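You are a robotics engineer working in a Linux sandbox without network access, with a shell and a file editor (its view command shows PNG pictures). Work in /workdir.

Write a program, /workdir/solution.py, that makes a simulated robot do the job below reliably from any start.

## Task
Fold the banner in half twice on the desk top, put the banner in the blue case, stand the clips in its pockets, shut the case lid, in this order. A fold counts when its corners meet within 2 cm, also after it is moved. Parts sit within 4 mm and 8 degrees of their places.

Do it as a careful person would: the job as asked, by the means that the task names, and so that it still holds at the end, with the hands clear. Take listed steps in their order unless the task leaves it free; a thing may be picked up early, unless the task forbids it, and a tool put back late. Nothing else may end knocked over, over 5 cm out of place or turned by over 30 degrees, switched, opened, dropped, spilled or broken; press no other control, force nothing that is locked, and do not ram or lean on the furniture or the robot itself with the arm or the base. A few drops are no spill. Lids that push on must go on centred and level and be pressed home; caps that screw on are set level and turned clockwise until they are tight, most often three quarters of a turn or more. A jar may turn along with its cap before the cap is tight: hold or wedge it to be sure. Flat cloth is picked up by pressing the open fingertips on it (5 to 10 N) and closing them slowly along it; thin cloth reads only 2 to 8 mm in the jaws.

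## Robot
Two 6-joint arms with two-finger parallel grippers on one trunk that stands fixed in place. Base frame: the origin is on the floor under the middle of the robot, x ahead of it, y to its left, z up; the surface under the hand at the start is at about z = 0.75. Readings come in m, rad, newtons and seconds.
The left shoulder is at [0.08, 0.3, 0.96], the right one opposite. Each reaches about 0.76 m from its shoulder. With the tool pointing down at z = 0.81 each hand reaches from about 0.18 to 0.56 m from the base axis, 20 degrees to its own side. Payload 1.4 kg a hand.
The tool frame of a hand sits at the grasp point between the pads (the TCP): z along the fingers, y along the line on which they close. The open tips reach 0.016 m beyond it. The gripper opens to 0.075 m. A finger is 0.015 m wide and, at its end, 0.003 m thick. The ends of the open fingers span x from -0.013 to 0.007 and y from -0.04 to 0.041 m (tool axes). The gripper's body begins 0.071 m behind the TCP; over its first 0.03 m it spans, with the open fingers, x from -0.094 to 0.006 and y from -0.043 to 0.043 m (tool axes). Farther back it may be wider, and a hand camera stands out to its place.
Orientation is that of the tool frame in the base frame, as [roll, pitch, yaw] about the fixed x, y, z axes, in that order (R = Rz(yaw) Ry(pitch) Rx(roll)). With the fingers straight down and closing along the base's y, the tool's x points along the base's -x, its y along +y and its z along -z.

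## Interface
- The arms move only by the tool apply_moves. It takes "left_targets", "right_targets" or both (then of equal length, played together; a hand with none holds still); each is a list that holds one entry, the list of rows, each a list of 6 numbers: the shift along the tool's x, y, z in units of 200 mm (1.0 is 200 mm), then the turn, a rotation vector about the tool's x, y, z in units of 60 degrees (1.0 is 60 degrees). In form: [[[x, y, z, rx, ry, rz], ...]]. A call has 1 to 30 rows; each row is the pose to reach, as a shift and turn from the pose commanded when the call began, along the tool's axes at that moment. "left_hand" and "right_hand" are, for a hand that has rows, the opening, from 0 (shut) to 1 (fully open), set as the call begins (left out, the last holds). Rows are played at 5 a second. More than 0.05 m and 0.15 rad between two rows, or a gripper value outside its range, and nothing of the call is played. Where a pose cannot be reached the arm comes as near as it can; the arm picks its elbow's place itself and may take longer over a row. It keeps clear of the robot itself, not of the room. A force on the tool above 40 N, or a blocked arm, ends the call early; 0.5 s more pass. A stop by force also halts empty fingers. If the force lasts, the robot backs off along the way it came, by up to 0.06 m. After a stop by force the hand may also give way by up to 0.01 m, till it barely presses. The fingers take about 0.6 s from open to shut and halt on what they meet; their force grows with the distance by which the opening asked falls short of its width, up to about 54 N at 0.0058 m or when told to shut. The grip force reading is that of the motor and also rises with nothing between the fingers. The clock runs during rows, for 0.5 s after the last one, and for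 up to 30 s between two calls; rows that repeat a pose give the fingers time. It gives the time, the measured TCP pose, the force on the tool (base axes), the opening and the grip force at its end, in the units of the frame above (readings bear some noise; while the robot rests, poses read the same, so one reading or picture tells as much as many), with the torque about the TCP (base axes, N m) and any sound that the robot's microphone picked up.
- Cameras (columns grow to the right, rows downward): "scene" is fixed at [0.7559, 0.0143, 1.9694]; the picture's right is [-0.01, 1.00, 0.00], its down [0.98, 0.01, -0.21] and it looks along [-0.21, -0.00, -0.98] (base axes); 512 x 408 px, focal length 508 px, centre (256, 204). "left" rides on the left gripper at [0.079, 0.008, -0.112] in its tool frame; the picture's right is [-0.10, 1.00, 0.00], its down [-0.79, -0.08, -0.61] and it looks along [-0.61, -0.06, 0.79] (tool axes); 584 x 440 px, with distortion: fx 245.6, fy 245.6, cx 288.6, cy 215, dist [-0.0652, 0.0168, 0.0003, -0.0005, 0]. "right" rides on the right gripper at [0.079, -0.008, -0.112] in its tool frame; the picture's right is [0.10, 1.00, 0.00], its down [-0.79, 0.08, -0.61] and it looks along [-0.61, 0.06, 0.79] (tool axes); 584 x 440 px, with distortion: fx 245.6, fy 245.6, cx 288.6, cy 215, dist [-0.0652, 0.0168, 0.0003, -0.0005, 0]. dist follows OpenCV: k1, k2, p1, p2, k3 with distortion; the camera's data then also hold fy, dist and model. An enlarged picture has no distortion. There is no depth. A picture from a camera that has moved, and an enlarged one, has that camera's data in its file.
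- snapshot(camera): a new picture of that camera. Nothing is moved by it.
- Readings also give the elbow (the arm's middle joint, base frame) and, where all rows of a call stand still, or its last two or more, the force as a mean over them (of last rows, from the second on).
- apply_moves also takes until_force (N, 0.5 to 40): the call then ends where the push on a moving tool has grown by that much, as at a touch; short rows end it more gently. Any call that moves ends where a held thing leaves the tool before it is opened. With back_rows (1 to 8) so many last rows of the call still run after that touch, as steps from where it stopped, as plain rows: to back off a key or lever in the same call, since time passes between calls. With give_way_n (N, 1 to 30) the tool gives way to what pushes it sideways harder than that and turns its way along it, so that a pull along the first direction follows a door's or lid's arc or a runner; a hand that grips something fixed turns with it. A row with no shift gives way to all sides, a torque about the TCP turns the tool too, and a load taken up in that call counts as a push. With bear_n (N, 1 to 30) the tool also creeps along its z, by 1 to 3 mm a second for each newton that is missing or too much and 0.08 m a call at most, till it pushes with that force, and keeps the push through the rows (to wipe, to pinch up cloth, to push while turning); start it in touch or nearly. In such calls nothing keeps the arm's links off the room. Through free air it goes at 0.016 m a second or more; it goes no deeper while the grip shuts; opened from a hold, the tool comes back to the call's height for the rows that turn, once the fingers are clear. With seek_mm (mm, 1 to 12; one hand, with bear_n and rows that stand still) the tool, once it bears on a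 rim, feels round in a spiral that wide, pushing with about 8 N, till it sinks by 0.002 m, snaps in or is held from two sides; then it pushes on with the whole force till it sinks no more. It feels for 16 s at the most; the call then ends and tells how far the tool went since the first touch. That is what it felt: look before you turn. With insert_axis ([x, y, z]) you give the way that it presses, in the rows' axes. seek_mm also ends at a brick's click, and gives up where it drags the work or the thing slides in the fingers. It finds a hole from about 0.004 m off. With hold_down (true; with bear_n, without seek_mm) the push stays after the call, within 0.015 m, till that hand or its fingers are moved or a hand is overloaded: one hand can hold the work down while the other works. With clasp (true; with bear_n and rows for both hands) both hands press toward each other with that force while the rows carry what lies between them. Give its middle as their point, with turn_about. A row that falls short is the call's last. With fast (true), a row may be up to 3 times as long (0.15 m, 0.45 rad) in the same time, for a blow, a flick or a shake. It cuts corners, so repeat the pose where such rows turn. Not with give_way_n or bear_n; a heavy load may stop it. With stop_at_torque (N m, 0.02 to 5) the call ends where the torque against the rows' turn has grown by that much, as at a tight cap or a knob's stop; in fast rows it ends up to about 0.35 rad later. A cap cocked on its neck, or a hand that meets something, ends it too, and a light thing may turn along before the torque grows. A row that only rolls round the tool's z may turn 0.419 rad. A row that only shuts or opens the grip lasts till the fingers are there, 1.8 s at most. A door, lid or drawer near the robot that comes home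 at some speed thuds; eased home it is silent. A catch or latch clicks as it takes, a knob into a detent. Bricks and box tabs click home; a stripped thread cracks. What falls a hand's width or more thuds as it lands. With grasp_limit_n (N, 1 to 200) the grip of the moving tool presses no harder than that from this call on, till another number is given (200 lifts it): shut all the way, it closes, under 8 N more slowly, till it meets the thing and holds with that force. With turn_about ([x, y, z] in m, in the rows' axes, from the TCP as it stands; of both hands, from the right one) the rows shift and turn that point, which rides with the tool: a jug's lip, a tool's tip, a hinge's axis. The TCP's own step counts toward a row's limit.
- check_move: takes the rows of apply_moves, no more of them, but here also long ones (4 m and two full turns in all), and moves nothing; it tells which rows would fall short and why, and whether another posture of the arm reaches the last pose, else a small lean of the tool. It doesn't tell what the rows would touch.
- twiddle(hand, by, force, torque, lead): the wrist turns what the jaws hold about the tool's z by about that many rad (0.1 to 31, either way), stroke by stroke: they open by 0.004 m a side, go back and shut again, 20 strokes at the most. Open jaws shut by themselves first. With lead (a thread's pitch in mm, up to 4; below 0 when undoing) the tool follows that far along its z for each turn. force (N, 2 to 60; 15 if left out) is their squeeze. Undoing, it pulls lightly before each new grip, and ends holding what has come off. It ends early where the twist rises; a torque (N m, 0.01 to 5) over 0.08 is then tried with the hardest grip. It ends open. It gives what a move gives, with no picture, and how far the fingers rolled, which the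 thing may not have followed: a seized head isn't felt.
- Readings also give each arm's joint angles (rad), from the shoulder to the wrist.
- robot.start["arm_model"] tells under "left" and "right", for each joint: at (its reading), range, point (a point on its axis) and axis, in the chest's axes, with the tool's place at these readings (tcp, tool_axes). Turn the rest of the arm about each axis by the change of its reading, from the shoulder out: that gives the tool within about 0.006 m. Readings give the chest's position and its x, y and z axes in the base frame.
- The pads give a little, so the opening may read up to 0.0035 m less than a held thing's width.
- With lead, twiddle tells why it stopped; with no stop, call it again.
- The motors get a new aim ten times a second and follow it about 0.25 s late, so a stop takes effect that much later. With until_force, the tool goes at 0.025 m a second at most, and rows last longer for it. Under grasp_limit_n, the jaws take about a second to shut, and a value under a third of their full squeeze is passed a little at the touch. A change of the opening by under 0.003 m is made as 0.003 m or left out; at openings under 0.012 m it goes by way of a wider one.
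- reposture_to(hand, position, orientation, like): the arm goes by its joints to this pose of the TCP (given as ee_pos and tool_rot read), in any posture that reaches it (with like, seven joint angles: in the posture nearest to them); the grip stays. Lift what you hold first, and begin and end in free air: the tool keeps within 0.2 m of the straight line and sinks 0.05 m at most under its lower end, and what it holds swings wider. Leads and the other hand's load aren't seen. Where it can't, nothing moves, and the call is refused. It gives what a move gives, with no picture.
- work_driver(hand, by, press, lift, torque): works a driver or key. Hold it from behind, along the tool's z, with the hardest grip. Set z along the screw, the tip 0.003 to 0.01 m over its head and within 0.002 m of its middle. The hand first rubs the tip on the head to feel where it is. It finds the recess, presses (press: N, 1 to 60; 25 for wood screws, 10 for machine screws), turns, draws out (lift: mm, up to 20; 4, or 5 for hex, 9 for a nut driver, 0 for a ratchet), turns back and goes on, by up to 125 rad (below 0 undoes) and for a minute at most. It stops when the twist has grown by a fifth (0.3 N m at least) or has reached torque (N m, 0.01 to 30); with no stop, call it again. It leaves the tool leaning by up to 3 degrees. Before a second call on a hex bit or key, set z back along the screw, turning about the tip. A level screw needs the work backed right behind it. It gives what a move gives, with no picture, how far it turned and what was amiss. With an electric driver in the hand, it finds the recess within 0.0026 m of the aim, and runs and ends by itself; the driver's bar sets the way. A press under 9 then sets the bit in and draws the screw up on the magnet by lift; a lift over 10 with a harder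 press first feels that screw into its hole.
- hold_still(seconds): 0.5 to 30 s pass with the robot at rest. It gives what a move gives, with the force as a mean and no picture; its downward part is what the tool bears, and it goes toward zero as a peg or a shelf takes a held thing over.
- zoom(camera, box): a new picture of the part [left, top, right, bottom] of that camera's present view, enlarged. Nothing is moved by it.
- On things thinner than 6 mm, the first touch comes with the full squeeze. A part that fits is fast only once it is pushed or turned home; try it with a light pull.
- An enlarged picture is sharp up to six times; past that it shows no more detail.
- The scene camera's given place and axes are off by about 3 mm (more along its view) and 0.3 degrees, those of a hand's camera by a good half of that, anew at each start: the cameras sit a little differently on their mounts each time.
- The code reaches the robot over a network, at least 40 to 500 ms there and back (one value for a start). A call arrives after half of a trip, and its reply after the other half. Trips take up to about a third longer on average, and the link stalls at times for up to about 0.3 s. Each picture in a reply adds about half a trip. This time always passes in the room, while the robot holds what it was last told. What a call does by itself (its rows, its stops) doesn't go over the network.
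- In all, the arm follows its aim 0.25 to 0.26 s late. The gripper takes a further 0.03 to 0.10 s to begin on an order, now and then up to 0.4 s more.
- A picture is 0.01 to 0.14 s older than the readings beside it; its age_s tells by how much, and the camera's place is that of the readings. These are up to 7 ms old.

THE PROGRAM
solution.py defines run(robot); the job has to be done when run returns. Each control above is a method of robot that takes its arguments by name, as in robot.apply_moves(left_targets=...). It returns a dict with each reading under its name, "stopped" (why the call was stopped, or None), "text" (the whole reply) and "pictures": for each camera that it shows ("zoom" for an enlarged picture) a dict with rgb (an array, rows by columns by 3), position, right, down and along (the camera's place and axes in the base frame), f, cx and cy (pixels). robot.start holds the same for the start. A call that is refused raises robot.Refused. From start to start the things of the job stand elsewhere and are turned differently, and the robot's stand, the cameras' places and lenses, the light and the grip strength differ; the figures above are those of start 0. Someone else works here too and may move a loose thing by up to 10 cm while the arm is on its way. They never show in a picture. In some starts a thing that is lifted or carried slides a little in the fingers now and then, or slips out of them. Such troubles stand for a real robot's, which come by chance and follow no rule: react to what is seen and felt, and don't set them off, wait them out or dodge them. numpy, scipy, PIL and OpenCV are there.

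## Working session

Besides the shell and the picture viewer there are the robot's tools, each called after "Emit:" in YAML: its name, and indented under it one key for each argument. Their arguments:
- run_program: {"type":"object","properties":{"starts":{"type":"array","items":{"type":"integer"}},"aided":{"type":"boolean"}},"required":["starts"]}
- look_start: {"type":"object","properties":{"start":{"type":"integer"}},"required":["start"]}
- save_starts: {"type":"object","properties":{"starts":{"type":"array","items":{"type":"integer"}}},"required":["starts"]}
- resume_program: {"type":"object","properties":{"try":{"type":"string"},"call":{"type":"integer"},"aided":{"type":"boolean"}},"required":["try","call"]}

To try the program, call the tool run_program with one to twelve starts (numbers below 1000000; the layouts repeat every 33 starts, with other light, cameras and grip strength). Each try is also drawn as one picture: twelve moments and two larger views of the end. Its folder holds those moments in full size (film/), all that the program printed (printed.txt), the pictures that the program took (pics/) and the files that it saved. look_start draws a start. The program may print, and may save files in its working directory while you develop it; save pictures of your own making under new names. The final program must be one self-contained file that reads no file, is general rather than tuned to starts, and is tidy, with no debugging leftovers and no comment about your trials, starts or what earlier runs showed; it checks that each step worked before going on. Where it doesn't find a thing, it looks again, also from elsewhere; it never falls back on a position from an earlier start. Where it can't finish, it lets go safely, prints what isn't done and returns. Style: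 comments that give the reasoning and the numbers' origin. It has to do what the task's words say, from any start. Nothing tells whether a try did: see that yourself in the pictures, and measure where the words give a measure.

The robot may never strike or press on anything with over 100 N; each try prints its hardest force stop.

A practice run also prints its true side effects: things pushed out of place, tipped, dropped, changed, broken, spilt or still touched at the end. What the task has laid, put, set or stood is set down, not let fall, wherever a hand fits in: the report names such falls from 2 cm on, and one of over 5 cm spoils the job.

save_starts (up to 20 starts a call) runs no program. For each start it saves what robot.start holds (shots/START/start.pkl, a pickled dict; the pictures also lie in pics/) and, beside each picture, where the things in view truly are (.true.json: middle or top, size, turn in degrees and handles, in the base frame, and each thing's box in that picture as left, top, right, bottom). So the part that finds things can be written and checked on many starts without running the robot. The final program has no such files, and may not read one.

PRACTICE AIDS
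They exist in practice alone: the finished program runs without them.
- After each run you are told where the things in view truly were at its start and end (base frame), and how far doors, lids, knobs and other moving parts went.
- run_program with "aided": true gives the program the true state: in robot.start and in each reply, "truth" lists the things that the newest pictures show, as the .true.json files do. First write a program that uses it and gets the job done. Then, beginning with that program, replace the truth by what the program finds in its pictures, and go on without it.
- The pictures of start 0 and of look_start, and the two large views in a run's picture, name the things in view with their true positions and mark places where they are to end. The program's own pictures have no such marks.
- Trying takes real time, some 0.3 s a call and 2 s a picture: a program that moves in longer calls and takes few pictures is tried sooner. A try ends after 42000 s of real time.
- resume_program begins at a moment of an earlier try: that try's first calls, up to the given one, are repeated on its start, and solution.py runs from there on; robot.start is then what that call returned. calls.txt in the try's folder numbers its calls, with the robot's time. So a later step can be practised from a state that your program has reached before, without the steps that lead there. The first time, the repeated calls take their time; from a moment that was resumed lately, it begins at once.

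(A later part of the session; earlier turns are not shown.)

```bash
cd /workdir; ls runs/025_start0 runs/025_start13 | head -80; cat dev/dbg.py | head -150
```

```text
runs/025_start0:
calls.txt
ck_cal.pkl
film
film.png
log.txt
pics
printed.txt
solution.py
view01.jpg
view02.jpg
view03.jpg
view04.jpg
view05.jpg
view06.jpg
view07.jpg
view08.jpg
view09.jpg
view10.jpg
view11.jpg

runs/025_start13:
calls.txt
ck_cal.pkl
ck_flat.pkl
ck_fold1.pkl
corner10.jpg
corner11.jpg
corner12.jpg
corner13.jpg
corner15.jpg
corner16.jpg
corner17.jpg
corner18.jpg
corner19.jpg
corner20.jpg
corner21.jpg
corner22.jpg
corner23.jpg
corner24.jpg
corner25.jpg
corner26.jpg
corner27.jpg
corner28.jpg
corner29.jpg
corner30.jpg
corner31.jpg
corner32.jpg
corner33.jpg
corner34.jpg
corner35.jpg
film
film.png
log.txt
pics
printed.txt
solution.py
view01.jpg
view02.jpg
view03.jpg
view04.jpg
view05.jpg
view06.jpg
view07.jpg
view08.jpg
view09.jpg
view14.jpg
import time as _time, pickle as _pickle
_T0=_time.time()
_A=[None]
def log(*x):
    t=_A[0].state['time'] if _A[0] else 0
    with open('log.txt','a') as f: print(f"[{t}|{_time.time()-_T0:.0f}]",*x,file=f)
def thing(r,name): return [t for t in r.get('truth',[]) if t['name']==name]
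def show(a,tag,hands=HANDS):
    _A[0]=a
    for h in hands:
        p,R=a.pose(h)
        log(tag,h[0],p.round(3),'err',np.round((p-a.aim[h][0])*1000).astype(int),np.round(np.degrees(turn_between(a.aim[h][1],R))).astype(int),'F',a.state[h+'_force'],'gap',a.gap(h),(a.state['stopped'] or '')[:90])
def mm(v): return str(np.round(np.asarray(v)*1000).astype(int).tolist()).replace(' ','')
def corners(r):
    t=thing(r,'banner')
    return np.array(t[0]['own_corners']) if t else None
def ban(r,tag=''):
    t=thing(r,'banner')
    if t:
        C=np.array(t[0]['own_corners'])
        log('  ban',tag,mm(C-[0,0,.75]),t[0].get('lies_open'),mm(t[0]['top_z']-.75),mm([norm(C[i]-C[(i+1)%4]) for i in range(4)])); return C
def hung(s,tag,hand='left'):
    s.eyes.robot.snapshot(camera='scene'); C=corners(s.eyes.robot.last)
    if C is not None and tag in('single','taut'): log('  ',tag,[mm(np.linalg.norm(C-fingertips(s.arms.pose(h)),axis=1)/10) for h in ([hand] if tag=='single' else HANDS)])
    elif C is not None: log('  ',tag,mm((C-s.arms.pose(hand)[0])/10),mm([norm(C[i]-C[(i+1)%4]) for i in range(4)]))
def proj0(c,p):
    d=np.array(p)-c['position']; z=d@c['along']
    return np.array([c['cx']+c['f']*(d@c['right'])/z,c['cy']+c['f']*(d@c['down'])/z])
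def zoom_at(robot,c,p,half):
    u=proj0(c,p); r=half*c['f']/((np.array(p)-c['position'])@c['along'])
    box=[max(0,int(u[0]-r)),max(0,int(u[1]-r)),min(512,int(u[0]+r)),min(408,int(u[1]+r))]
    return robot.zoom(camera='scene',box=box)
def lean(hand,p,yaw=None,tmin=0.0,room=0.2):
    o=outward(hand,p)
    for t in np.arange(tmin,1.5,0.05):
        R=tool(o if yaw is None else yaw,t,o)
        if joint_room(hand,np.array(p),R)>room: return np.array(p),R
    log('unreachable',hand,p); return np.array(p),tool(o if yaw is None else yaw,0.6,o)
import re as _re
CAP=[400]
class TimeUp(BaseException): pass
class Spy:
    "keeps the truth of the last picture"
    def __init__(s,r): s.r=r; s.start=r.start; s.last=r.start; s.Refused=r.Refused; s.n=0; s.t=0; s.ex=''
    def __getattr__(s,k):
        f=getattr(s.r,k)
        def g(*a,**kw):
            out=f(*a,**kw); s.n+=1
            s.t=out.get('time',getattr(s,'t',0))
            if out.get('pictures'): s.last=out
            if out.get('stopped'): log('STOP',out['stopped'].split(';')[0].replace('stopped in ','').replace('the force on the tool passed its limit at','FORCE')[:70],*([] if 'left the tool' in out['stopped'] else [(out[h+'_ee_pos'],out[h+'_force'],np.round(out[h+'_joint angles'],2).tolist(),len(kw.get(h+'_targets',[[]])[0]),np.round(kw.get(h+'_targets',[[[0]]])[0][-1],2).tolist()) for h in HANDS if h+' hand' in out['stopped']]))
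            if k not in('snapshot','zoom'):
                ex=[l for l in out.get('text','').splitlines() if l.strip() and not _re.match(r'(time|left_|right_|chest|stopped)',l) and 'stopped in row' not in l and 'joints allow' not in l and 'stops so far' not in l]
                if ex and ' '.join(ex)!=getattr(s,'ex',''): s.ex=' '.join(ex); log('TEXT',s.n,s.ex[:330])
            if s.t>CAP[0]: raise TimeUp()
            return out
        return g
def run(robot):
    import traceback
    try: main(Spy(robot))
    except TimeUp: log('TIME UP')
    except Exception: log(traceback.format_exc()[-900:])
_N=[0]
def save_view(v,label=''):
    im=np.ascontiguousarray(v.camera.sample(v.camera.rgb,v.chart.points)[...,::-1])
    px=lambda p:tuple(int(round(x)) for x in ((p-v.chart.low)/v.chart.cell)[::-1])
    if v.found:
        for p in v.line[::3]: cv2.circle(im,px(p),0,(0,255,0),-1)
        for t in v.tips:
            col=(0,255,255)
            for e in t.edges: cv2.line(im,px(t.place),px(t.place+e*0.02),col,1)
            cv2.putText(im,f'{np.degrees(t.angle):.0f}',px(t.place-0.016*t.inward),0,0.6,col,2)
    cv2.putText(im,label+f' A={v.area:.3f}',(3,im.shape[0]-8),0,0.7,(255,255,255),2)
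    _N[0]+=1; cv2.imwrite(f'view{_N[0]:02d}.jpg',im)
CK={}
def checkpoint(tag,a,e,extra=None):
    A={k:v for k,v in vars(a).items() if k!='robot'}; A['state']={k:v for k,v in a.state.items() if k not in('pictures','truth')}
    E={k:v for k,v in vars(e).items() if k not in('robot','arms','overview','case','first_case')}
    ov=dict(vars(e.overview)); ov['rgb']=e.overview.rgb.shape
    _pickle.dump(dict(n=a.robot.n,A=A,E=E,ov=ov,case=vars(e.case),first=vars(e.first_case),extra=extra,t=a.robot.t),open(f'ck_{tag}.pkl','wb'))
    log('checkpoint',tag,a.robot.n)
def restore(robot):
    import base64
    cks=[_pickle.loads(base64.b64decode(v)) for v in CK.values()]
    c=min(cks,key=lambda c:abs(c['t']-robot.start['time'])); log('restored',c['n'],c['t'],robot.start['time'])
    def mk(cls,d): o=cls.__new__(cls); vars(o).update(d); return o
    a=mk(Arms,c['A']); a.robot=robot; e=mk(Eyes,c['E']); e.robot,e.arms=robot,a
    e.overview=mk(Camera,c['ov']); e.overview.rgb=np.zeros(c['ov']['rgb'],np.uint8); e.case=mk(Case,c['case']); e.first_case=mk(Case,c['first'])
    robot.n=c['n']; _A[0]=a; robot.extra=c['extra']
    return a,e
def begin(robot):
    if CK and robot.start.get('time',1)>0: return restore(robot)
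    a=Arms(robot); _A[0]=a; e=Eyes(robot,a)
    a.follow({k:[(a.aim[k][0]+[0,0,0.04],a.aim[k][1]),PARKED[k]] for k in HANDS},speed=0.4)
    Crew(a,e).locate_case(); calibrate(e); checkpoint('cal',a,e)
    return a,e
def start_no():
    import os,re
    return os.getcwd()
def which(robot):
    "layout number from the truth"
    b=thing(robot.start,'banner')[0]['own_corners'][0]
    return min(LAYOUTS,key=lambda k:norm(np.array(LAYOUTS[k])-b))
def tclips(robot): log('  true',[(t['centre'],t['yaw'],t['tilt']) for t in robot.last.get('truth',[]) if 'clip' in t['name'] or t['name']=='blue case'])
LAYOUTS={0: [0.41, 0.13, 0.774], 1: [0.371, 0.095, 0.752], 2: [0.264, 0.204, 0.766], 3: [0.355, 0.111, 0.76], 4: [0.384, 0.037, 0.776], 5: [0.43, -0.028, 0.779], 6: [0.461, 0.215, 0.751], 7: [0.455, 0.172, 0.764], 8: [0.339, 0.218, 0.768], 9: [0.455, 0.103, 0.768], 10: [0.451, 0.269, 0.766], 11: [0.374, 0.198, 0.764], 12: [0.416, 0.285, 0.763], 13: [0.463, 0.358, 0.768], 14: [0.434, 0.213, 0.751], 15: [0.409, 0.361, 0.765], 16: [0.43, -0.039, 0.76], 17: [0.359, 0.042, 0.765], 18: [0.434, 0.183, 0.754], 19: [0.412, 0.157, 0.77], 20: [0.351, 0.272, 0.754], 21: [0.394, 0.184, 0.766], 22: [0.449, 0.252, 0.764], 23: [0.359, 0.181, 0.765], 24: [0.354, 0.311, 0.776], 25: [0.341, 0.253, 0.765], 26: [0.44, 0.336, 0.768], 27: [0.438, 0.376, 0.759], 28: [0.355, 0.179, 0.762], 29: [0.404, -0.034, 0.76], 30: [0.4, 0.203, 0.773], 31: [0.424, 0.162, 0.751], 32: [0.388, 0.235, 0.758]}
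def dbg_view(v,s): save_view(v); ban(s.eyes.robot.last)
def dbg_hung(s,*a): hung(s,*a)
_V={}
def dbg_near(v,hand): _V[hand]=v
def dbg_corner(ex,c,hand):
    v=_V[hand]
    log('  corner',hand[0],'exp',mm(ex.place),'got',c and (mm(c.place-ex.place),mm(c.missing)))
    im=np.ascontiguousarray(v.camera.sample(v.camera.rgb,v.chart.points)[...,::-1])
    px=lambda p:tuple(int(round(x)) for x in ((p-v.chart.low)/v.chart.cell)[::-1])
    if v.found:
        for p in v.line[v.seen][::3]: cv2.circle(im,px(p),0,(0,255,0),-1)
    cv2.circle(im,px(ex.place),2,(255,255,0),-1)
    if c: cv2.circle(im,px(c.place),2,(0,0,255),-1)
    _N[0]+=1; cv2.imwrite(f'corner{_N[0]:02d}.jpg',im)
def dbg_pinch(s,ps,tag):
    a=s.arms
    for p in ps:
        q,R=a.pose(p.hand); t=fingertips((q,R))-fingertips(p.pose(0))
        p.note=(getattr(p,'note','') if tag!='press' else '')+f" {tag} {1000*t[:2]@p.closing:.0f},{1000*t[:2]@across(p.closing):.0f},{1000*t[2]:.0f}"
        if tag=='up': log('pinch',p.hand[0],mm(p.tip.place),f'ang {np.degrees(p.tip.angle):.0f} yaw {np.degrees(p.yaw):.0f} tilt {p.tilt:.1f} askew {np.degrees(np.arccos(min(1,p.closing@p.tip.inward))):.0f}',p.note,'gap',a.gap(p.hand))
        if tag=='up': s.eyes.robot.snapshot(camera=p.hand)
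def inlane(C,lane): return mm([[*lane.local(c[:2]-lane.origin),c[2]-.75] for c in C])
def dbg_release(s,tag,lane,places):
    a=s.arms
    for h in HANDS:
        if stride(a.aim[h],PARKED[h])>.01: s.eyes.robot.snapshot(camera=h)
    C=corners(s.eyes.robot.last)
    if tag=='down': log('  tips',[(inlane([fingertips(a.pose(h))],lane),places and mm(lane.local(fingertips(a.pose(h))[:2]-places[h])),round(np.degrees(yaw_of(a.pose(h)[1])-lane.slant)),round(float(np.arccos(-a.pose(h)[1][2,2])),2)) for h in HANDS])
    if C is not None: log('  ',tag,inlane(C,lane))
def dbg_fold(s,n,lane):
    C=corners(s.eyes.robot.last)
    if C is None: return True
    if n==1:
        i=np.argsort(C[:,:2]@lane.left); e=[]
        for k in (i[2:],i[:2]):
            k=k[np.argsort(C[k,2])]; e.append(C[k[1]]-C[k[0]])
        worst=max(map(norm,e)); log('FOLD1 true',mm(worst),'top-bottom l,r',[mm([*lane.local(x[:2]),x[2]]) for x in e],inlane(C,lane))
    else:
        worst=max(norm(p-q) for p in C for q in C); log('FOLD%d true'%n,mm(worst),inlane(C,lane))
    checkpoint(f'fold{n}',s.arms,s.eyes,(lane.origin,lane.slant))
    return worst<(.045 if n==1 else .06)
def dbg_pocket(s,pocket):
    T=s.eyes.robot.last.get('truth',[]); c=[t for t in T if t['name']=='blue case']
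    cl=[t for t in T if 'clip' in t['name']]
    if cl:
```

```bash
cd /workdir; cat src/60_fold.py src/65_stow.py; cat dev/e19.py
```

```text
# ---------------------------------------------------------------------------------------------
# Folding
# ---------------------------------------------------------------------------------------------


def strip_ends(lane):
    """The two ends of the once folded banner in a lane, each as the left and the right hand's tip."""
    return [(lane.corner(0, -SHORT / 2), lane.corner(LONG / 2, -SHORT / 2)), (lane.corner(LONG / 2, SHORT / 2), lane.corner(0, SHORT / 2))]


def folding_stations(grasp, length):
    """Ahead and height: out till the lower half lies on the desk, and back to where the cameras see its corners."""
    half = length / 2
    return grasp.grazing() + [(half - 0.015, grasp.drop - half - 0.005), (0.62 * half + 0.015, 0.55 * half), (length - grasp.drop + 0.05, 0.055)]


class Folder(Spreader):
    """Each fold: take an end by its corners, hang the banner, lay its lower half down, and bring the end back onto it."""

    def plan_fold(self, ends, length, layers, slants, onward):
        """The best pinches at one of these ends and the lane to fold in, or None."""
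        lanes = self.lanes([norm(ends[0][0].place - ends[0][1].place)] * 2, length / 2, slants)
        best, least, onward = None, np.inf, lru_cache(None)(onward)
        for pinches in sorted((pair for tips in ends for pair in islice(self.pairs(tips, ON_FLAT, EDGEWISE, layers), 12)), key=pinching_cost):
            grasp = Grasp.of(pinches, length)
            stations = folding_stations(grasp, length)
            # A hand that faces back along the lane has its gripper between its camera and the lower corner.
            own = pinching_cost(pinches) + sum(abs(yaw_of(axes)) > 2 for axes in grasp.axes.values())**2
            lane, cost = self.best_lane(grasp, lanes, [(length - grasp.drop, 0.01), stations[3], stations[0]], onward, least - own)
            if lane:
                best, least = (pinches, lane), cost + own
        log('plan', best and ([(mm(p.tip.place), round(np.degrees(p.yaw)), p.tilt) for p in best[0]], mm(best[1].origin), round(best[1].slant, 2)), round(least, 1))
        return best

    def fold(self, ends, length, layers, slants, onward):
        """Fold the banner, which is this long, by one of these ends. Returns the lane in which it then lies, or None."""
        pinches, lane = self.plan_fold(ends, length, layers, slants, onward) or (None, None)
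        if pinches is None or not self.pinch(pinches, flat=True):
            return None
        held, grasp = Lane.behind([p.tip for p in pinches]), Grasp.of(pinches, length)
        width, stations = norm(pinches[0].tip.place - pinches[1].tip.place), folding_stations(grasp, length)
        if not self.hang(grasp, lane):
            return None
        for attempt in range(3):
            if attempt and not self.carry([grasp.poses(lane, 0.1, 0.6 * grasp.drop), grasp.poses(lane, -HANG_BACK, grasp.drop + 0.07)]):
                return None
            if not (self.shake_out(lane) if attempt or layers == 1 else self.carry([self.arms.aim], wait=4)):
                return None
            dbg_hung(self, 'hang')
            if not self.carry([grasp.poses(lane, *station) for station in stations], [0.15] * 4 + [0.12] * 2):
                return None
            corners = self.lower_corners(grasp, lane, stations[-1], width, layers)
            if corners:
                break
        else:
            self.carry([grasp.poses(lane, 0.1, 0.015)])
            return None
        end = Lane.behind(corners)
        turning = yawed(end.slant - held.slant)[:2, :2]
        places = {p.hand: corner.place + turning @ (p.anchor - p.tip.place) for p, corner in zip(pinches, corners)}

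        def over(short, height):
            return both_at({hand: at(place + short * end.ahead, height) for hand, place in places.items()}, grasp.turned(end.slant))

        if not self.carry([over(0.012, 0.028), over(0, 0.005 + 2 * layers * LAYER)], 0.06):
            return None
        self.arms.settle(HANDS, 0.0025, 2)
        dbg_release(self, 'down', end, places)
        self.release({p.hand: -turning @ p.closing for p in pinches})
        dbg_release(self, 'open', end, places)
        return end

    def lower_corners(self, grasp, lane, station, width, layers):
        """The trailing edge's corners as the hands' cameras see them, or None if one is tucked under or isn't found."""
        for shift in (0, -0.025, 0.025):
            if shift and not self.carry([grasp.poses(lane, station[0] + shift, station[1])], 0.1):
                return None
            views = [self.eyes.banner_near(hand, lane.origin, layers * LAYER, width / 2 + 0.12) for hand in HANDS]
            edge = lane
            for within in (0.07, 0.025):
                # Best is a hand's own picture, in which the errors of its arm drop out.
                sightings = [[view.corner(edge.corner(0, side * width / 2), within) for view in views[::side]] for side in (1, -1)]
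                corners = [own or other for own, other in sightings]
                if None in corners:
                    break
                edge = Lane.behind(corners)
            for hand, corner in zip(HANDS, corners): dbg_corner(lane.corner(0, SIDE[hand] * width / 2), corner, hand)
            if None not in corners:
                whole = abs(norm(corners[0].place - corners[1].place) - width) < 0.018
                return corners if whole and max(corner.missing for corner in corners) < 0.01 else None
        return None

    def ease_of_second_fold(self, lane):
        return pinching_cost(self.best_pair(strip_ends(lane), ON_FLAT, EDGEWISE, 2))

    def rectangle(self, view, lane, depth, width):
        """The lane of a rectangle of about this size that the outline shows, and its corners by their (ahead, left) signs."""
        tips = {(ahead, side): view.tip_toward((2 * ahead - 1) * lane.ahead + side * lane.left) for ahead in (0, 1) for side in (1, -1)}
        edge = Lane.behind([tips[0, 1], tips[0, -1]])
        corners = {(ahead, side): view.corner(Tip(tip.place, edge.corner(ahead * depth, side * width / 2).edges), 0.03)
                   for (ahead, side), tip in tips.items()}
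        log('rectangle', round(edge.slant, 2), [c and (mm(edge.local(c.place - edge.origin)), mm(c.missing)) for c in corners.values()])
        return edge, corners

    def fold_once(self, corners):
        """Short side onto short side. Returns the strip's ends if the corners meet, else None."""
        lane = self.fold([corners], LONG, 1, SLANTS, self.ease_of_second_fold)
        self.let_go()
        if lane is None:
            return None
        lane, corners = self.rectangle(self.look(), lane, LONG / 2, SHORT)
        if not dbg_fold(self, 1, lane): return None
        ends = [(corners[0, -1], corners[1, -1]), (corners[1, 1], corners[0, 1])]
        return [tips for tips in ends if None not in tips]

    def packet_pinch(self, tip):
        """The right hand's best pinch at the middle of the packet's side, with the packet to the fingers' left, or None."""
        return next((p for p in self.pinch_choices("right", tip, ON_PACKET, SCOOP, 4) if p.closing @ across(heading(p.yaw)) > 0), None)

    def fold_again(self, ends):
        """One end of the strip onto the other. Returns the packet's lane if the corners meet, else None."""
        def onward(lane):
            pinch = self.packet_pinch(Tip.side(lane.point(SHORT / 4, -LONG / 4), lane.left))
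            return pinching_cost(pinch and [pinch])

        lane = self.fold(ends, SHORT, 2, np.arange(-1.5, 1.51, 0.25), onward)
        self.let_go()
        if lane is None:
            return None
        view = self.look()
        lane, corners = self.rectangle(view, lane, SHORT / 2, LONG / 2)
        if not dbg_fold(self, 2, lane): return None
        return view, lane
# ---------------------------------------------------------------------------------------------
# Putting the banner in the case
# ---------------------------------------------------------------------------------------------

BAY_X = (DIVIDER_X[1] + CASE_INSIDE) / 2  # the middle of the banner's part of the case


class Stower(Folder):
    """Takes the packet by the middle of a short side, all layers together, and draws it into the case."""

    def stow(self, view, lane):
        self.locate_case()
        arms, case = self.arms, self.case
        box = cv2.boxPoints(cv2.minAreaRect(view.line.astype(np.float32))).astype(float)
        box = box[np.argsort(box @ lane.left)]
        side, length = box[:2].mean(0), norm(box[2:].mean(0) - box[:2].mean(0))
        inward = unit(box[2:].mean(0) - side)
        side = view.line[np.argmin(np.abs((view.line - side) @ across(inward)) + 0.1 * (view.line - side) @ inward)]
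        length = (box[2:].mean(0) - side) @ inward
        pinch = self.packet_pinch(Tip.side(side, inward))
        log('STOW', mm(side), mm(length), round(bearing(inward) - np.pi / 2, 2), pinch and pinch.tilt)
        if pinch is None or not self.pinch([pinch]):
            return False
        dbg_hung(self, 'lifted')
        behind = length - (pinch.anchor - side) @ inward
        rest = length / 2 - behind

        def station(y, height, lean=0.2):
            axes = yawed(case.yaw) @ turn([lean, 0, 0]) @ tool(0, 0.25)
            return fingertips_at("right", case.point([BAY_X, y, height]), axes)

        if self.variant:
            lifted = fingertips_at("right", at(pinch.anchor + 0.04 * inward, behind + 0.05), arms.aim["right"][1])
            path = [lifted, station(0.19, behind + 0.08, 0), station(0.115, behind + 0.06, 0),
                    station(0.105, behind + 0.01, 0), station(0.06, behind - 0.03), station(rest + 0.02, 0.05)]
        else:
            start = case.local(at(pinch.anchor, 0))[1]
            path = [station(max(start - 0.04, 0.19), 0.08), station(0.14, 0.095), station(0.08, 0.09), station(0.02, 0.065), station(rest - 0.01, 0.055)]
        for part in (path[:3], path[3:]):
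            if arms.go("right", *part, speed=0.1, wait=1) or not self.holds("right"):
                return False
            dbg_hung(self, 'over'); self.eyes.from_hand("right")
        arms.go("right", station(rest, CASE_FLOOR + 0.012), speed=0.05)
        dbg_release(self, 'down', Lane([0, 0], 0), None)
        self.release({"right": -0.8 * across(heading(case.yaw))})
        dbg_release(self, 'open', Lane([0, 0], 0), None)
        self.park()
        return self.stowed()

    def stowed(self):
        """Whether the banner lies within the walls and clear of the pockets."""
        eyes = self.eyes
        self.locate_case()
        low, high = self.case.place - 0.2, self.case.place + [0.2, 0.3]
        view = BannerView(eyes.desk(low, high), low, high, 0.015)
        dbg_view(view, self)
        if not view.found:
            return False
        local = self.case.local(np.column_stack([view.line, np.zeros(len(view.line))]))
        log('STOWED x', mm([local[:, 0].min(), local[:, 0].max()]), 'y', mm([local[:, 1].min(), local[:, 1].max()]))
        dbg_fold(self, 3, Lane([0, 0], 0))
        return local[:, 0].min() > DIVIDER_X[0] - 0.003 and np.abs(local[:, :2]).max() < CASE_HALF
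def main(robot):
    CAP[0]=470
    n=which(robot); a,e=begin(robot)
    clips,cloth=ClipHands(a,e),Stower(a,e)
    cloth.variant=n%2
    for attempt in range(3):
        flat=cloth.spread(5,clips.clear_lane)
        if not flat: break
        checkpoint('flat',a,e)
        ends=cloth.fold_once(flat)
        packet=ends and cloth.fold_again(ends)
        if packet:
            ok=cloth.stow(*packet); log('STOW RESULT',ok)
            if a.state['time']<340:
                CAP[0]=a.state['time']+250; cloth.let_go(); clips.stand_clips(); tclips(robot); checkpoint('clips',a,e); LidHand(a,e).shut_lid(); log('ALL DONE')
            break
        if a.state['time']>360: break
    cloth.let_go()
```

```bash
cd /workdir; cat runs/025_start13/log.txt | sed -n '/checkpoint flat/,$p' | cut -c1-220; echo; cat runs/025_start22/log.txt | sed -n '/checkpoint flat/,/ROUND/p' | cut -c1-220; cat runs/025_start6/log.txt | sed -n '/checkpoint flat/,$p' | cut -c1-220; cat runs/025_start4/log.txt | sed -n '/checkpoint flat/,$p' | cut -c1-220
```

```text
[272.5|2112] checkpoint flat 160
[272.5|2134] plan ([('[327,450]', -13, 0), ('[256,171]', 77, 0.3)], '[424,296]', np.float64(-0.9)) 3.6
[298.7|2195]   corner l exp [327,450] got ('[2,0]', '0')
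[298.7|2197]   corner r exp [256,171] got ('[1,5]', '2')
[302.4|2232] STOP row 1 (left hand): the held thing left the tool
[304.6|2250] STOP row 1 (left hand): the held thing left the tool
[309.5|2280] pinch l [329,449] ang 90 yaw -13 tilt 0.0 askew 45  press 1,-2,4 shut 6,1,4 up 27,0,25 gap 0.002
[309.5|2284] pinch r [257,176] ang 90 yaw 77 tilt 0.3 askew 45  press -1,8,9 shut 30,23,9 up 25,-2,13 gap 0.002
[318.1|2371]    hang [[-18,-13,-8],[-1,2,-2],[4,5,-35],[-14,-10,-41]] [234,337,241,336]
[323.9|2436]   corner l exp [535,384] got ('[76,-7]', '4')
[323.9|2436]   corner r exp [314,208] got ('[33,79]', '8')
[330.8|2512]   tips [('[[16,91,8]]', '[1,0]', 1, 0.04), ('[[58,-108,13]]', '[-2,4]', 89, 0.64)]
[330.8|2512]    down [[60,-135,3],[-3,81,4],[-6,126,11],[26,-144,24]]
[333.1|2543] TEXT 184 right hand out of reach, approached as far as the arm can: row 1 (row 1: the arm would meet the other arm; short by 0.011 m and 0.017 rad)
[334.7|2551] TEXT 185 left hand out of reach, approached as far as the arm can: row 1 (row 1: the arm would meet the other arm; short by 0.012 m and 0.017 rad) right hand out of reach, approached as far as the arm can: r
[335.7|2559]    open [[53,-136,8],[-3,88,2],[-7,124,13],[34,-143,24]]
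[343.6|2587]   ban  [[359,234,9],[562,367,2],[594,378,13],[351,251,24]] 0.49 27 [243,36,274,24]
[343.6|2587] rectangle -1.11 [('[-6,136]', '4'), ('[-12,-147]', '15'), ('[197,140]', '4'), ('[182,-154]', '3')]
[343.6|2587] FOLD1 true 36 top-bottom l,r ['[5,34,11]', '[-19,0,15]'] [[19,-143,9],[-9,98,2],[-4,132,13],[0,-142,24]]
[343.6|2587] checkpoint fold1 191
[343.6|2593] plan ([('[342,260]', 27, 0), ('[421,83]', 117, 0.45)], '[312,207]', np.float64(0.0)) 2.1
[355.3|2620]   corner l exp [342,260] got ('[7,-5]', '15')
[355.3|2622]   corner r exp [421,83] got ('[-1,4]', '3')
[359.1|2658] STOP row 1 (left hand): the held thing left the tool
[364.3|2715] STOP row 3 (right hand): the held thing left the tool
[366.8|2724] pinch l [349,255] ang 90 yaw 27 tilt 0.0 askew 45  press -2,-3,4 shut 27,2,3 up 26,-3,24 gap 0.0024
[366.8|2727] pinch r [420,87] ang 90 yaw 117 tilt 0.5 askew 45  press 1,-0,8 shut 39,8,8 up 23,-1,16 gap 0.0
[371.1|2768]   corner r exp [420,87] got ('[21,6]', '4')
[375.9|2831] STOP row 1 (right hand): the held thing left the tool
[381.2|2865] pinch r [441,93] ang 90 yaw 117 tilt 0.5 askew 45  press 3,3,12 shut 35,5,7 up 33,-0,13 gap 0.0027
[387.0|2937]    hang [[0,0,-1],[-3,6,-20],[-4,3,-22],[-1,0,1]] [199,38,226,20]
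[392.0|3000]   corner l exp [312,300] got None
[392.0|3000]   corner r exp [312,113] got ('[2,57]', '7')
[394.2|3028]   corner l exp [312,300] got None
[394.2|3029]   corner r exp [312,113] got ('[60,-36]', '13')
[396.7|3060]   corner l exp [312,300] got None
[396.7|3060]   corner r exp [312,113] got None
[404.9|3154]    hang [[0,0,-1],[-2,6,-21],[-7,5,-21],[-1,0,1]] [207,44,225,21]
[410.0|3221]   corner l exp [312,300] got None
[410.0|3221]   corner r exp [312,113] got ('[1,56]', '5')
[412.2|3247]   corner l exp [312,300] got None
[412.2|3247]   corner r exp [312,113] got ('[58,-39]', '13')
[414.6|3275]   corner l exp [312,300] got None
[414.6|3275]   corner r exp [312,113] got None
[422.7|3352]    hang [[0,0,-1],[-2,6,-21],[-7,6,-21],[-1,0,1]] [208,46,226,19]
[427.8|3413]   corner l exp [312,300] got None
[427.8|3413]   corner r exp [312,113] got ('[0,57]', '5')
[430.2|3442]   corner l exp [312,300] got None
[430.2|3442]   corner r exp [312,113] got ('[58,-36]', '12')
[432.6|3473]   corner l exp [312,300] got ('[-28,-37]', '14')
[432.6|3473]   corner r exp [312,113] got None

[197.9|1144] checkpoint flat 135
[197.9|1176] plan ([('[353,331]', 0, 0), ('[351,48]', 0, 0)], '[480,226]', np.float64(-0.9)) 2.6
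[231.2|1239]   corner l exp [353,331] got None
[231.2|1241]   corner r exp [351,48] got ('[4,2]', '3')
[234.5|1271] STOP row 1 (left hand): the held thing left the tool
[240.9|1323] pinch l [353,331] ang 90 yaw -0 tilt 0.0 askew 45  press 0,-3,-3 shut 10,-0,-3 up 26,0,26 gap 0.002
[240.9|1325] pinch r [355,50] ang 90 yaw -0 tilt 0.0 askew 45  press 6,-5,7 shut 25,-4,6 up 31,2,27 gap 0.0003
[244.3|1357]   corner r exp [355,50] got ('[-3,21]', '2')
[252.3|1452] pinch r [351,71] ang 90 yaw -0 tilt 0.0 askew 45  press 2,-2,7 shut 27,2,6 up 35,5,16 gap 0.0026
[260.3|1563]    hang [[1,1,-2],[-12,-8,-2],[-12,-11,-38],[1,4,-33]] [157,366,197,316]
[266.2|1665]   corner l exp [581,306] got ('[53,-30]', '10')
[266.2|1665]   corner r exp [378,145] got ('[13,-27]', '5')
[274.3|1793]    hang [[1,1,-2],[-12,-8,-2],[-12,-9,-39],[-1,1,-34]] [152,365,158,316]
[280.3|1937]   corner l exp [581,306] got ('[50,-17]', '11')
[280.3|1937]   corner r exp [378,145] got ('[14,-24]', '4')
[288.3|2084]    hang [[1,1,-2],[-11,-8,-2],[-12,-9,-39],[-2,1,-33]] [150,366,147,315]
[294.3|2185]   corner l exp [581,306] got ('[50,-19]', '10')
[294.3|2185]   corner r exp [378,145] got ('[10,-20]', '4')
[301.7|2243] clips [('[360,559]', 41, np.float64(1.0)), ('[435,567]', 37, np.float64(1.0)), ('[508,564]', 33, np.float64(0.99)), ('[583,557]', 26, np.float64(1.0))]
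[301.7|2246]   ban  [[614,234,1],[464,112,1],[391,123,1],[624,275,7]] 0.5 25 [193,74,278,43]
[301.7|2246] ROUND diagonal
[409.6|3276] checkpoint flat 249
[409.6|3304] plan ([('[338,302]', -8, 0), ('[303,18]', 82, 0)], '[434,183]', np.float64(-0.9)) 1.6
[441.7|3370]   corner l exp [338,302] got None
[441.7|3372]   corner r exp [303,18] got ('[1,4]', '6')
[446.9|3420] STOP row 1 (left hand): the held thing left the tool
[451.6|3448] pinch l [338,302] ang 90 yaw -8 tilt 0.0 askew 45  press 1,-4,-1 shut 11,-2,-2 up 26,1,24 gap 0.0019
[451.6|3451] pinch r [304,22] ang 90 yaw 82 tilt 0.0 askew 45  press -1,-2,7 shut 27,6,7 up 27,2,23 gap 0.0018
[460.1|3543]    hang [[-1,2,0],[-17,-14,-4],[-4,-11,-41],[5,-2,-29]] [229,395,174,300]
[466.1|3623]   corner l exp [545,270] got ('[18,-33]', '11')
[466.1|3623]   corner r exp [324,95] got None
[468.5|3654]   corner l exp [545,270] got ('[19,-33]', '12')
[468.5|3654]   corner r exp [324,95] got None
[468.5|3673] TIME UP
[441.8|3712] checkpoint flat 302
[441.8|3737] plan ([('[338,123]', 2, 0), ('[350,-156]', 2, 0)], '[483,97]', np.float64(-0.9)) 1.6
[469.7|3816]   corner l exp [338,123] got None
[469.7|3818]   corner r exp [350,-156] got ('[4,-2]', '11')
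[469.7|3823] TIME UP
```

```bash
cd /workdir; python3 - <<'P'
import glob,cv2,numpy as np
ims=[]
for n in (0,1,10,6):
    fs=sorted(glob.glob(f'runs/025_start{n}/view*.jpg'))
    print(n,[(f[-6:-4],cv2.imread(f).shape[:2]) for f in fs])
P
cat dev/ps.py; cat src/30_bannerview.py
```

```text
0 [('01', (570, 740)), ('02', (440, 440)), ('03', (440, 440)), ('04', (440, 440)), ('05', (440, 440)), ('06', (441, 440)), ('07', (570, 740)), ('08', (440, 440)), ('09', (441, 440)), ('10', (570, 740)), ('11', (570, 740))]
1 [('01', (570, 740)), ('02', (440, 440)), ('03', (570, 740)), ('04', (441, 440)), ('05', (570, 740)), ('06', (570, 740)), ('07', (570, 740)), ('08', (440, 440)), ('09', (441, 440)), ('10', (570, 740)), ('11', (570, 740))]
10 [('01', (570, 740)), ('02', (441, 440)), ('03', (440, 440)), ('04', (570, 740)), ('05', (441, 440)), ('06', (440, 441)), ('07', (570, 740)), ('08', (441, 440)), ('09', (440, 441))]
6 [('01', (570, 740)), ('02', (440, 440)), ('03', (441, 440)), ('04', (570, 740)), ('05', (440, 440)), ('06', (441, 440)), ('07', (570, 740)), ('08', (570, 740)), ('09', (570, 740))]
"""ps.py RUN COLS W pattern-list(indices or suffix): contact sheet of a run's pictures -> v/a.png"""
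import sys,glob,cv2,numpy as np,os,re
R=sys.argv[1]; cols=int(sys.argv[2]); W=int(sys.argv[3])
if R=='last': R=sorted(os.listdir('/workdir/runs'))[-1]
fs=[]
for r in R.split(','):
    al=sorted(glob.glob(f'/workdir/runs/{r}/pics/*.png'),key=lambda f:int(os.path.basename(f).split('_')[0]))
    for a in sys.argv[4:]:
        m=re.fullmatch(r'(\d+)-(\d+)(\w*)',a)
        if m: fs+=[f for f in al if int(m[1])<=int(os.path.basename(f).split('_')[0])<=int(m[2]) and m[3] in f.split('/')[-1]]
        elif a.isdigit(): fs+=[f for f in al if int(os.path.basename(f).split('_')[0])==int(a)]
        else: fs+=[f for f in al if re.search(a,os.path.basename(f))]
H=int(W*0.77); ims=[]
for f in fs:
    i=cv2.imread(f)
    if os.environ.get('CROP') and i.shape[1]==584: i=i[110:400,100:480]
    i=cv2.resize(i,(W,H),interpolation=cv2.INTER_AREA); cv2.putText(i,f.split('/')[-3][4:]*(',' in R)+' '+os.path.basename(f)[:-4],(3,12),0,0.45,(0,255,255),1); ims.append(i)
ims+=[ims[0]*0]*(-len(ims)%cols)
cv2.imwrite('/workdir/v/a.png',np.vstack([np.hstack(ims[k:k+cols]) for k in range(0,len(ims),cols)])); print(len(fs))
# ---------------------------------------------------------------------------------------------
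# Seeing the banner
# ---------------------------------------------------------------------------------------------

# Measured on the flat banner: its sides, and the middle of the pale stripe inside each short side.
LONG, SHORT, STRIPE = 0.40, 0.30, 0.03


class Tip:
    """A pointed place of the banner's outline, with the two edges that leave it."""

    def __init__(self, place, edges, index=0):
        self.place, self.edges, self.index = place, edges, index
        self.inward = unit(edges[0] + edges[1])
        self.angle = float(np.arccos(np.clip(edges[0] @ edges[1], -1, 1)))
        self.missing = 0.0  # how much of the point is cut off, as where it is tucked under

    @classmethod
    def square(cls, place, inward):
        return cls(place, [heading(bearing(inward) + side * np.pi / 4) for side in (-1, 1)])

    @classmethod
    def side(cls, place, inward):
        """A place on a straight edge."""
        tip = cls(place, [-across(inward), across(inward)])
        tip.inward = inward
        return tip


class BannerView:
    """The banner's outline on the desk and the tips of that outline, from one picture."""

    def __init__(self, camera, low, high, height=0.002):
        self.camera = camera
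        self.chart = chart = Chart(low, high, height)
        self.tint = camera.sample(np.where(camera.hidden, 0, purpleness(camera.rgb)), chart.points)
        self.hidden = cv2.dilate(camera.sample(camera.hidden.astype(np.uint8), chart.points, 1), disc(4))
        self.hidden[[0, 1, -2, -1]] = self.hidden[:, [0, 1, -2, -1]] = 1
        ground = cv2.morphologyEx((self.tint > 0.3).astype(np.uint8), cv2.MORPH_OPEN, disc(1))
        # The print is too pale to tell from the floor by itself, but it is never far from the ground colour.
        mask = ground | (cv2.morphologyEx(ground, cv2.MORPH_CLOSE, disc(11)) & (self.tint > 0.06))
        labels, count = ndimage.label(ndimage.binary_fill_holes(cv2.morphologyEx(mask, cv2.MORPH_CLOSE, disc(2))))
        sizes = np.bincount(labels.ravel(), minlength=2)[1:]
        self.mask = labels == 1 + sizes.argmax()
        self.area = sizes.max() * chart.cell**2
        self.found = self.area > 4e-4
        self.tips, self.line = [], np.zeros((0, 2))
        if self.found:
            self.middle = chart.points[self.mask][:, :2].mean(0)
            self.line = self._even(chart.outline(self.mask))
            self.seen = chart.read(self.hidden, self.line) == 0
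            self.tips = self._find_tips()

    @staticmethod
    def _even(line):
        """The outline smoothed and with one point for each millimetre."""
        line = ndimage.gaussian_filter1d(line, 1.5, axis=0, mode="wrap")
        line = np.vstack([line, line[:1]])
        run = np.append(0, np.cumsum(np.linalg.norm(np.diff(line, axis=0), axis=1)))
        steps = np.arange(0, run[-1], 0.001)
        return np.column_stack([np.interp(steps, run, line[:, k]) for k in (0, 1)])

    def stretch(self, first, last):
        """The outline from one index to another, counterclockwise."""
        return self.line[np.arange(first, first + (last - first) % len(self.line) + 1) % len(self.line)]

    def _find_tips(self):
        line = self.line
        ahead, behind = np.roll(line, -18, 0) - line, np.roll(line, 18, 0) - line
        opening = (np.arctan2(behind[:, 1], behind[:, 0]) - np.arctan2(ahead[:, 1], ahead[:, 0])) % (2 * np.pi)
        sharpest = (opening == ndimage.minimum_filter1d(opening, 31, mode="wrap")) & (opening < np.radians(140))
        return [self._tip_at(index) for index in np.flatnonzero(sharpest & self.seen)]

    def _tip_at(self, index):
        sides = [self.line[(index + sign * np.arange(5, 26)) % len(self.line)] for sign in (1, -1)]
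        edges = [unit(side[10:].mean(0) - side[:10].mean(0)) for side in sides]
        tip = Tip(self.line[index], edges, index)
        if tip.angle > np.radians(150):
            tip.inward = across(unit(edges[0] - edges[1]))
        return tip

    def tip_toward(self, direction):
        """The place of the outline that sticks out farthest in a direction."""
        index = int(np.argmax(self.line @ direction))
        return min([tip for tip in self.tips if norm(tip.place - self.line[index]) < 0.012] or [self._tip_at(index)],
                   key=lambda tip: tip.angle)

    def corner(self, expected, within):
        """The square corner that lies turned like the expected one and near it, or None.

        It is where the two edges meet, which blur and a curled point disturb less than the outline's very end.
        """
        if not self.found:
            return None
        near = self.seen & (np.linalg.norm(self.line - expected.place, axis=1) < within + 0.03)
        index = int(np.argmin(np.where(near, self.line @ expected.inward, np.inf)))
        place = np.zeros(2)
        for sign, along, inward in ((1, *expected.edges), (-1, *expected.edges[::-1])):
            run = (index + sign * np.arange(10, 50)) % len(self.line)
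            points = self.line[run[self.seen[run]]]
            if len(points) < 12 or (points[-1] - points[0]) @ along < 0.0007 * len(points):
                return None
            place += inward * np.median(points @ inward)
        corner = Tip(place, expected.edges, index)
        corner.missing = max(0.0, (self.line[index] - place) @ expected.inward)
        return corner if near[index] and norm(place - expected.place) < within else None

    def printed(self, corners):
        """The share of the banner within a convex figure that is pale print."""
        figure = np.zeros(self.mask.shape, np.uint8)
        fill_hull(figure, ((np.array(corners) - self.chart.low) / self.chart.cell)[:, ::-1])
        inside = (figure & cv2.erode(self.mask.astype(np.uint8), disc(4))) > 0
        return ((self.tint < 0.35) & inside).sum() / max(inside.sum(), 1)

    def striped_edge(self, start, end):
        """The two ends of the uppermost layer's short side, told by its stripe, or None if that doesn't show.

        The side is expected to run from start to end with the banner on its left.
        """
        along, length = unit(end - start), norm(end - start)
        runs, depths = np.arange(-0.04, length + 0.04, 0.001), np.arange(-0.015, 0.08, 0.001)
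        tint = self.chart.read(self.tint, start + runs[:, None, None] * along + depths[:, None] * across(along))
        # The stripe is 8 mm wide and has the ground colour on both sides.
        ridge = np.minimum(tint[:, :-18], tint[:, 18:]) - tint[:, 9:-9]
        ridge, depths = ndimage.gaussian_filter1d(np.clip(ridge, -0.1, 0.4), 2.0, axis=1), depths[9:-9]
        # The path through it that gathers most while it wanders little.
        total, before = np.zeros(ridge.shape), np.zeros(ridge.shape, int)
        for row in range(len(runs)):
            ways = np.array([np.roll(total[row - 1], 1) - 0.1, total[row - 1], np.roll(total[row - 1], -1) - 0.1])
            ways[0, 0] = ways[2, -1] = -np.inf
            before[row], total[row] = ways.argmax(0) - 1, np.maximum(ways.max(0), 0) + ridge[row] - 0.1
        last, column = np.unravel_index(total.argmax(), total.shape)
        path = []
        for row in range(last, -1, -1):
            if total[row, column] <= 0:
                break
            path.append(start + runs[row] * along + (depths[column] - STRIPE) * across(along))
            column += before[row, column]
        return (path[-1], path[0]) if len(path) > 600 * length else None
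```

```bash
cd /workdir; python3 - <<'P'
import glob,cv2,numpy as np,os
ims=[]
for R in sorted(glob.glob('runs/025_*')):
    for f in sorted(glob.glob(R+'/view*.jpg'))[1:]:
        i=cv2.imread(f)
        if i.shape[1]==740:
            i=cv2.resize(i,(370,285),interpolation=cv2.INTER_AREA); cv2.putText(i,R[14:]+':'+f[-6:-4],(3,14),0,0.5,(0,255,255),1); ims.append(i)
print(len(ims))
n=6
for k,part in enumerate((ims[:24],ims[24:])):
    part=part+[ims[0]*0]*(-len(part)%n)
    cv2.imwrite(f'v/{"ab"[k]}.png',np.vstack([np.hstack(part[j:j+n]) for j in range(0,len(part),n)]))
P
```

```text
45
```

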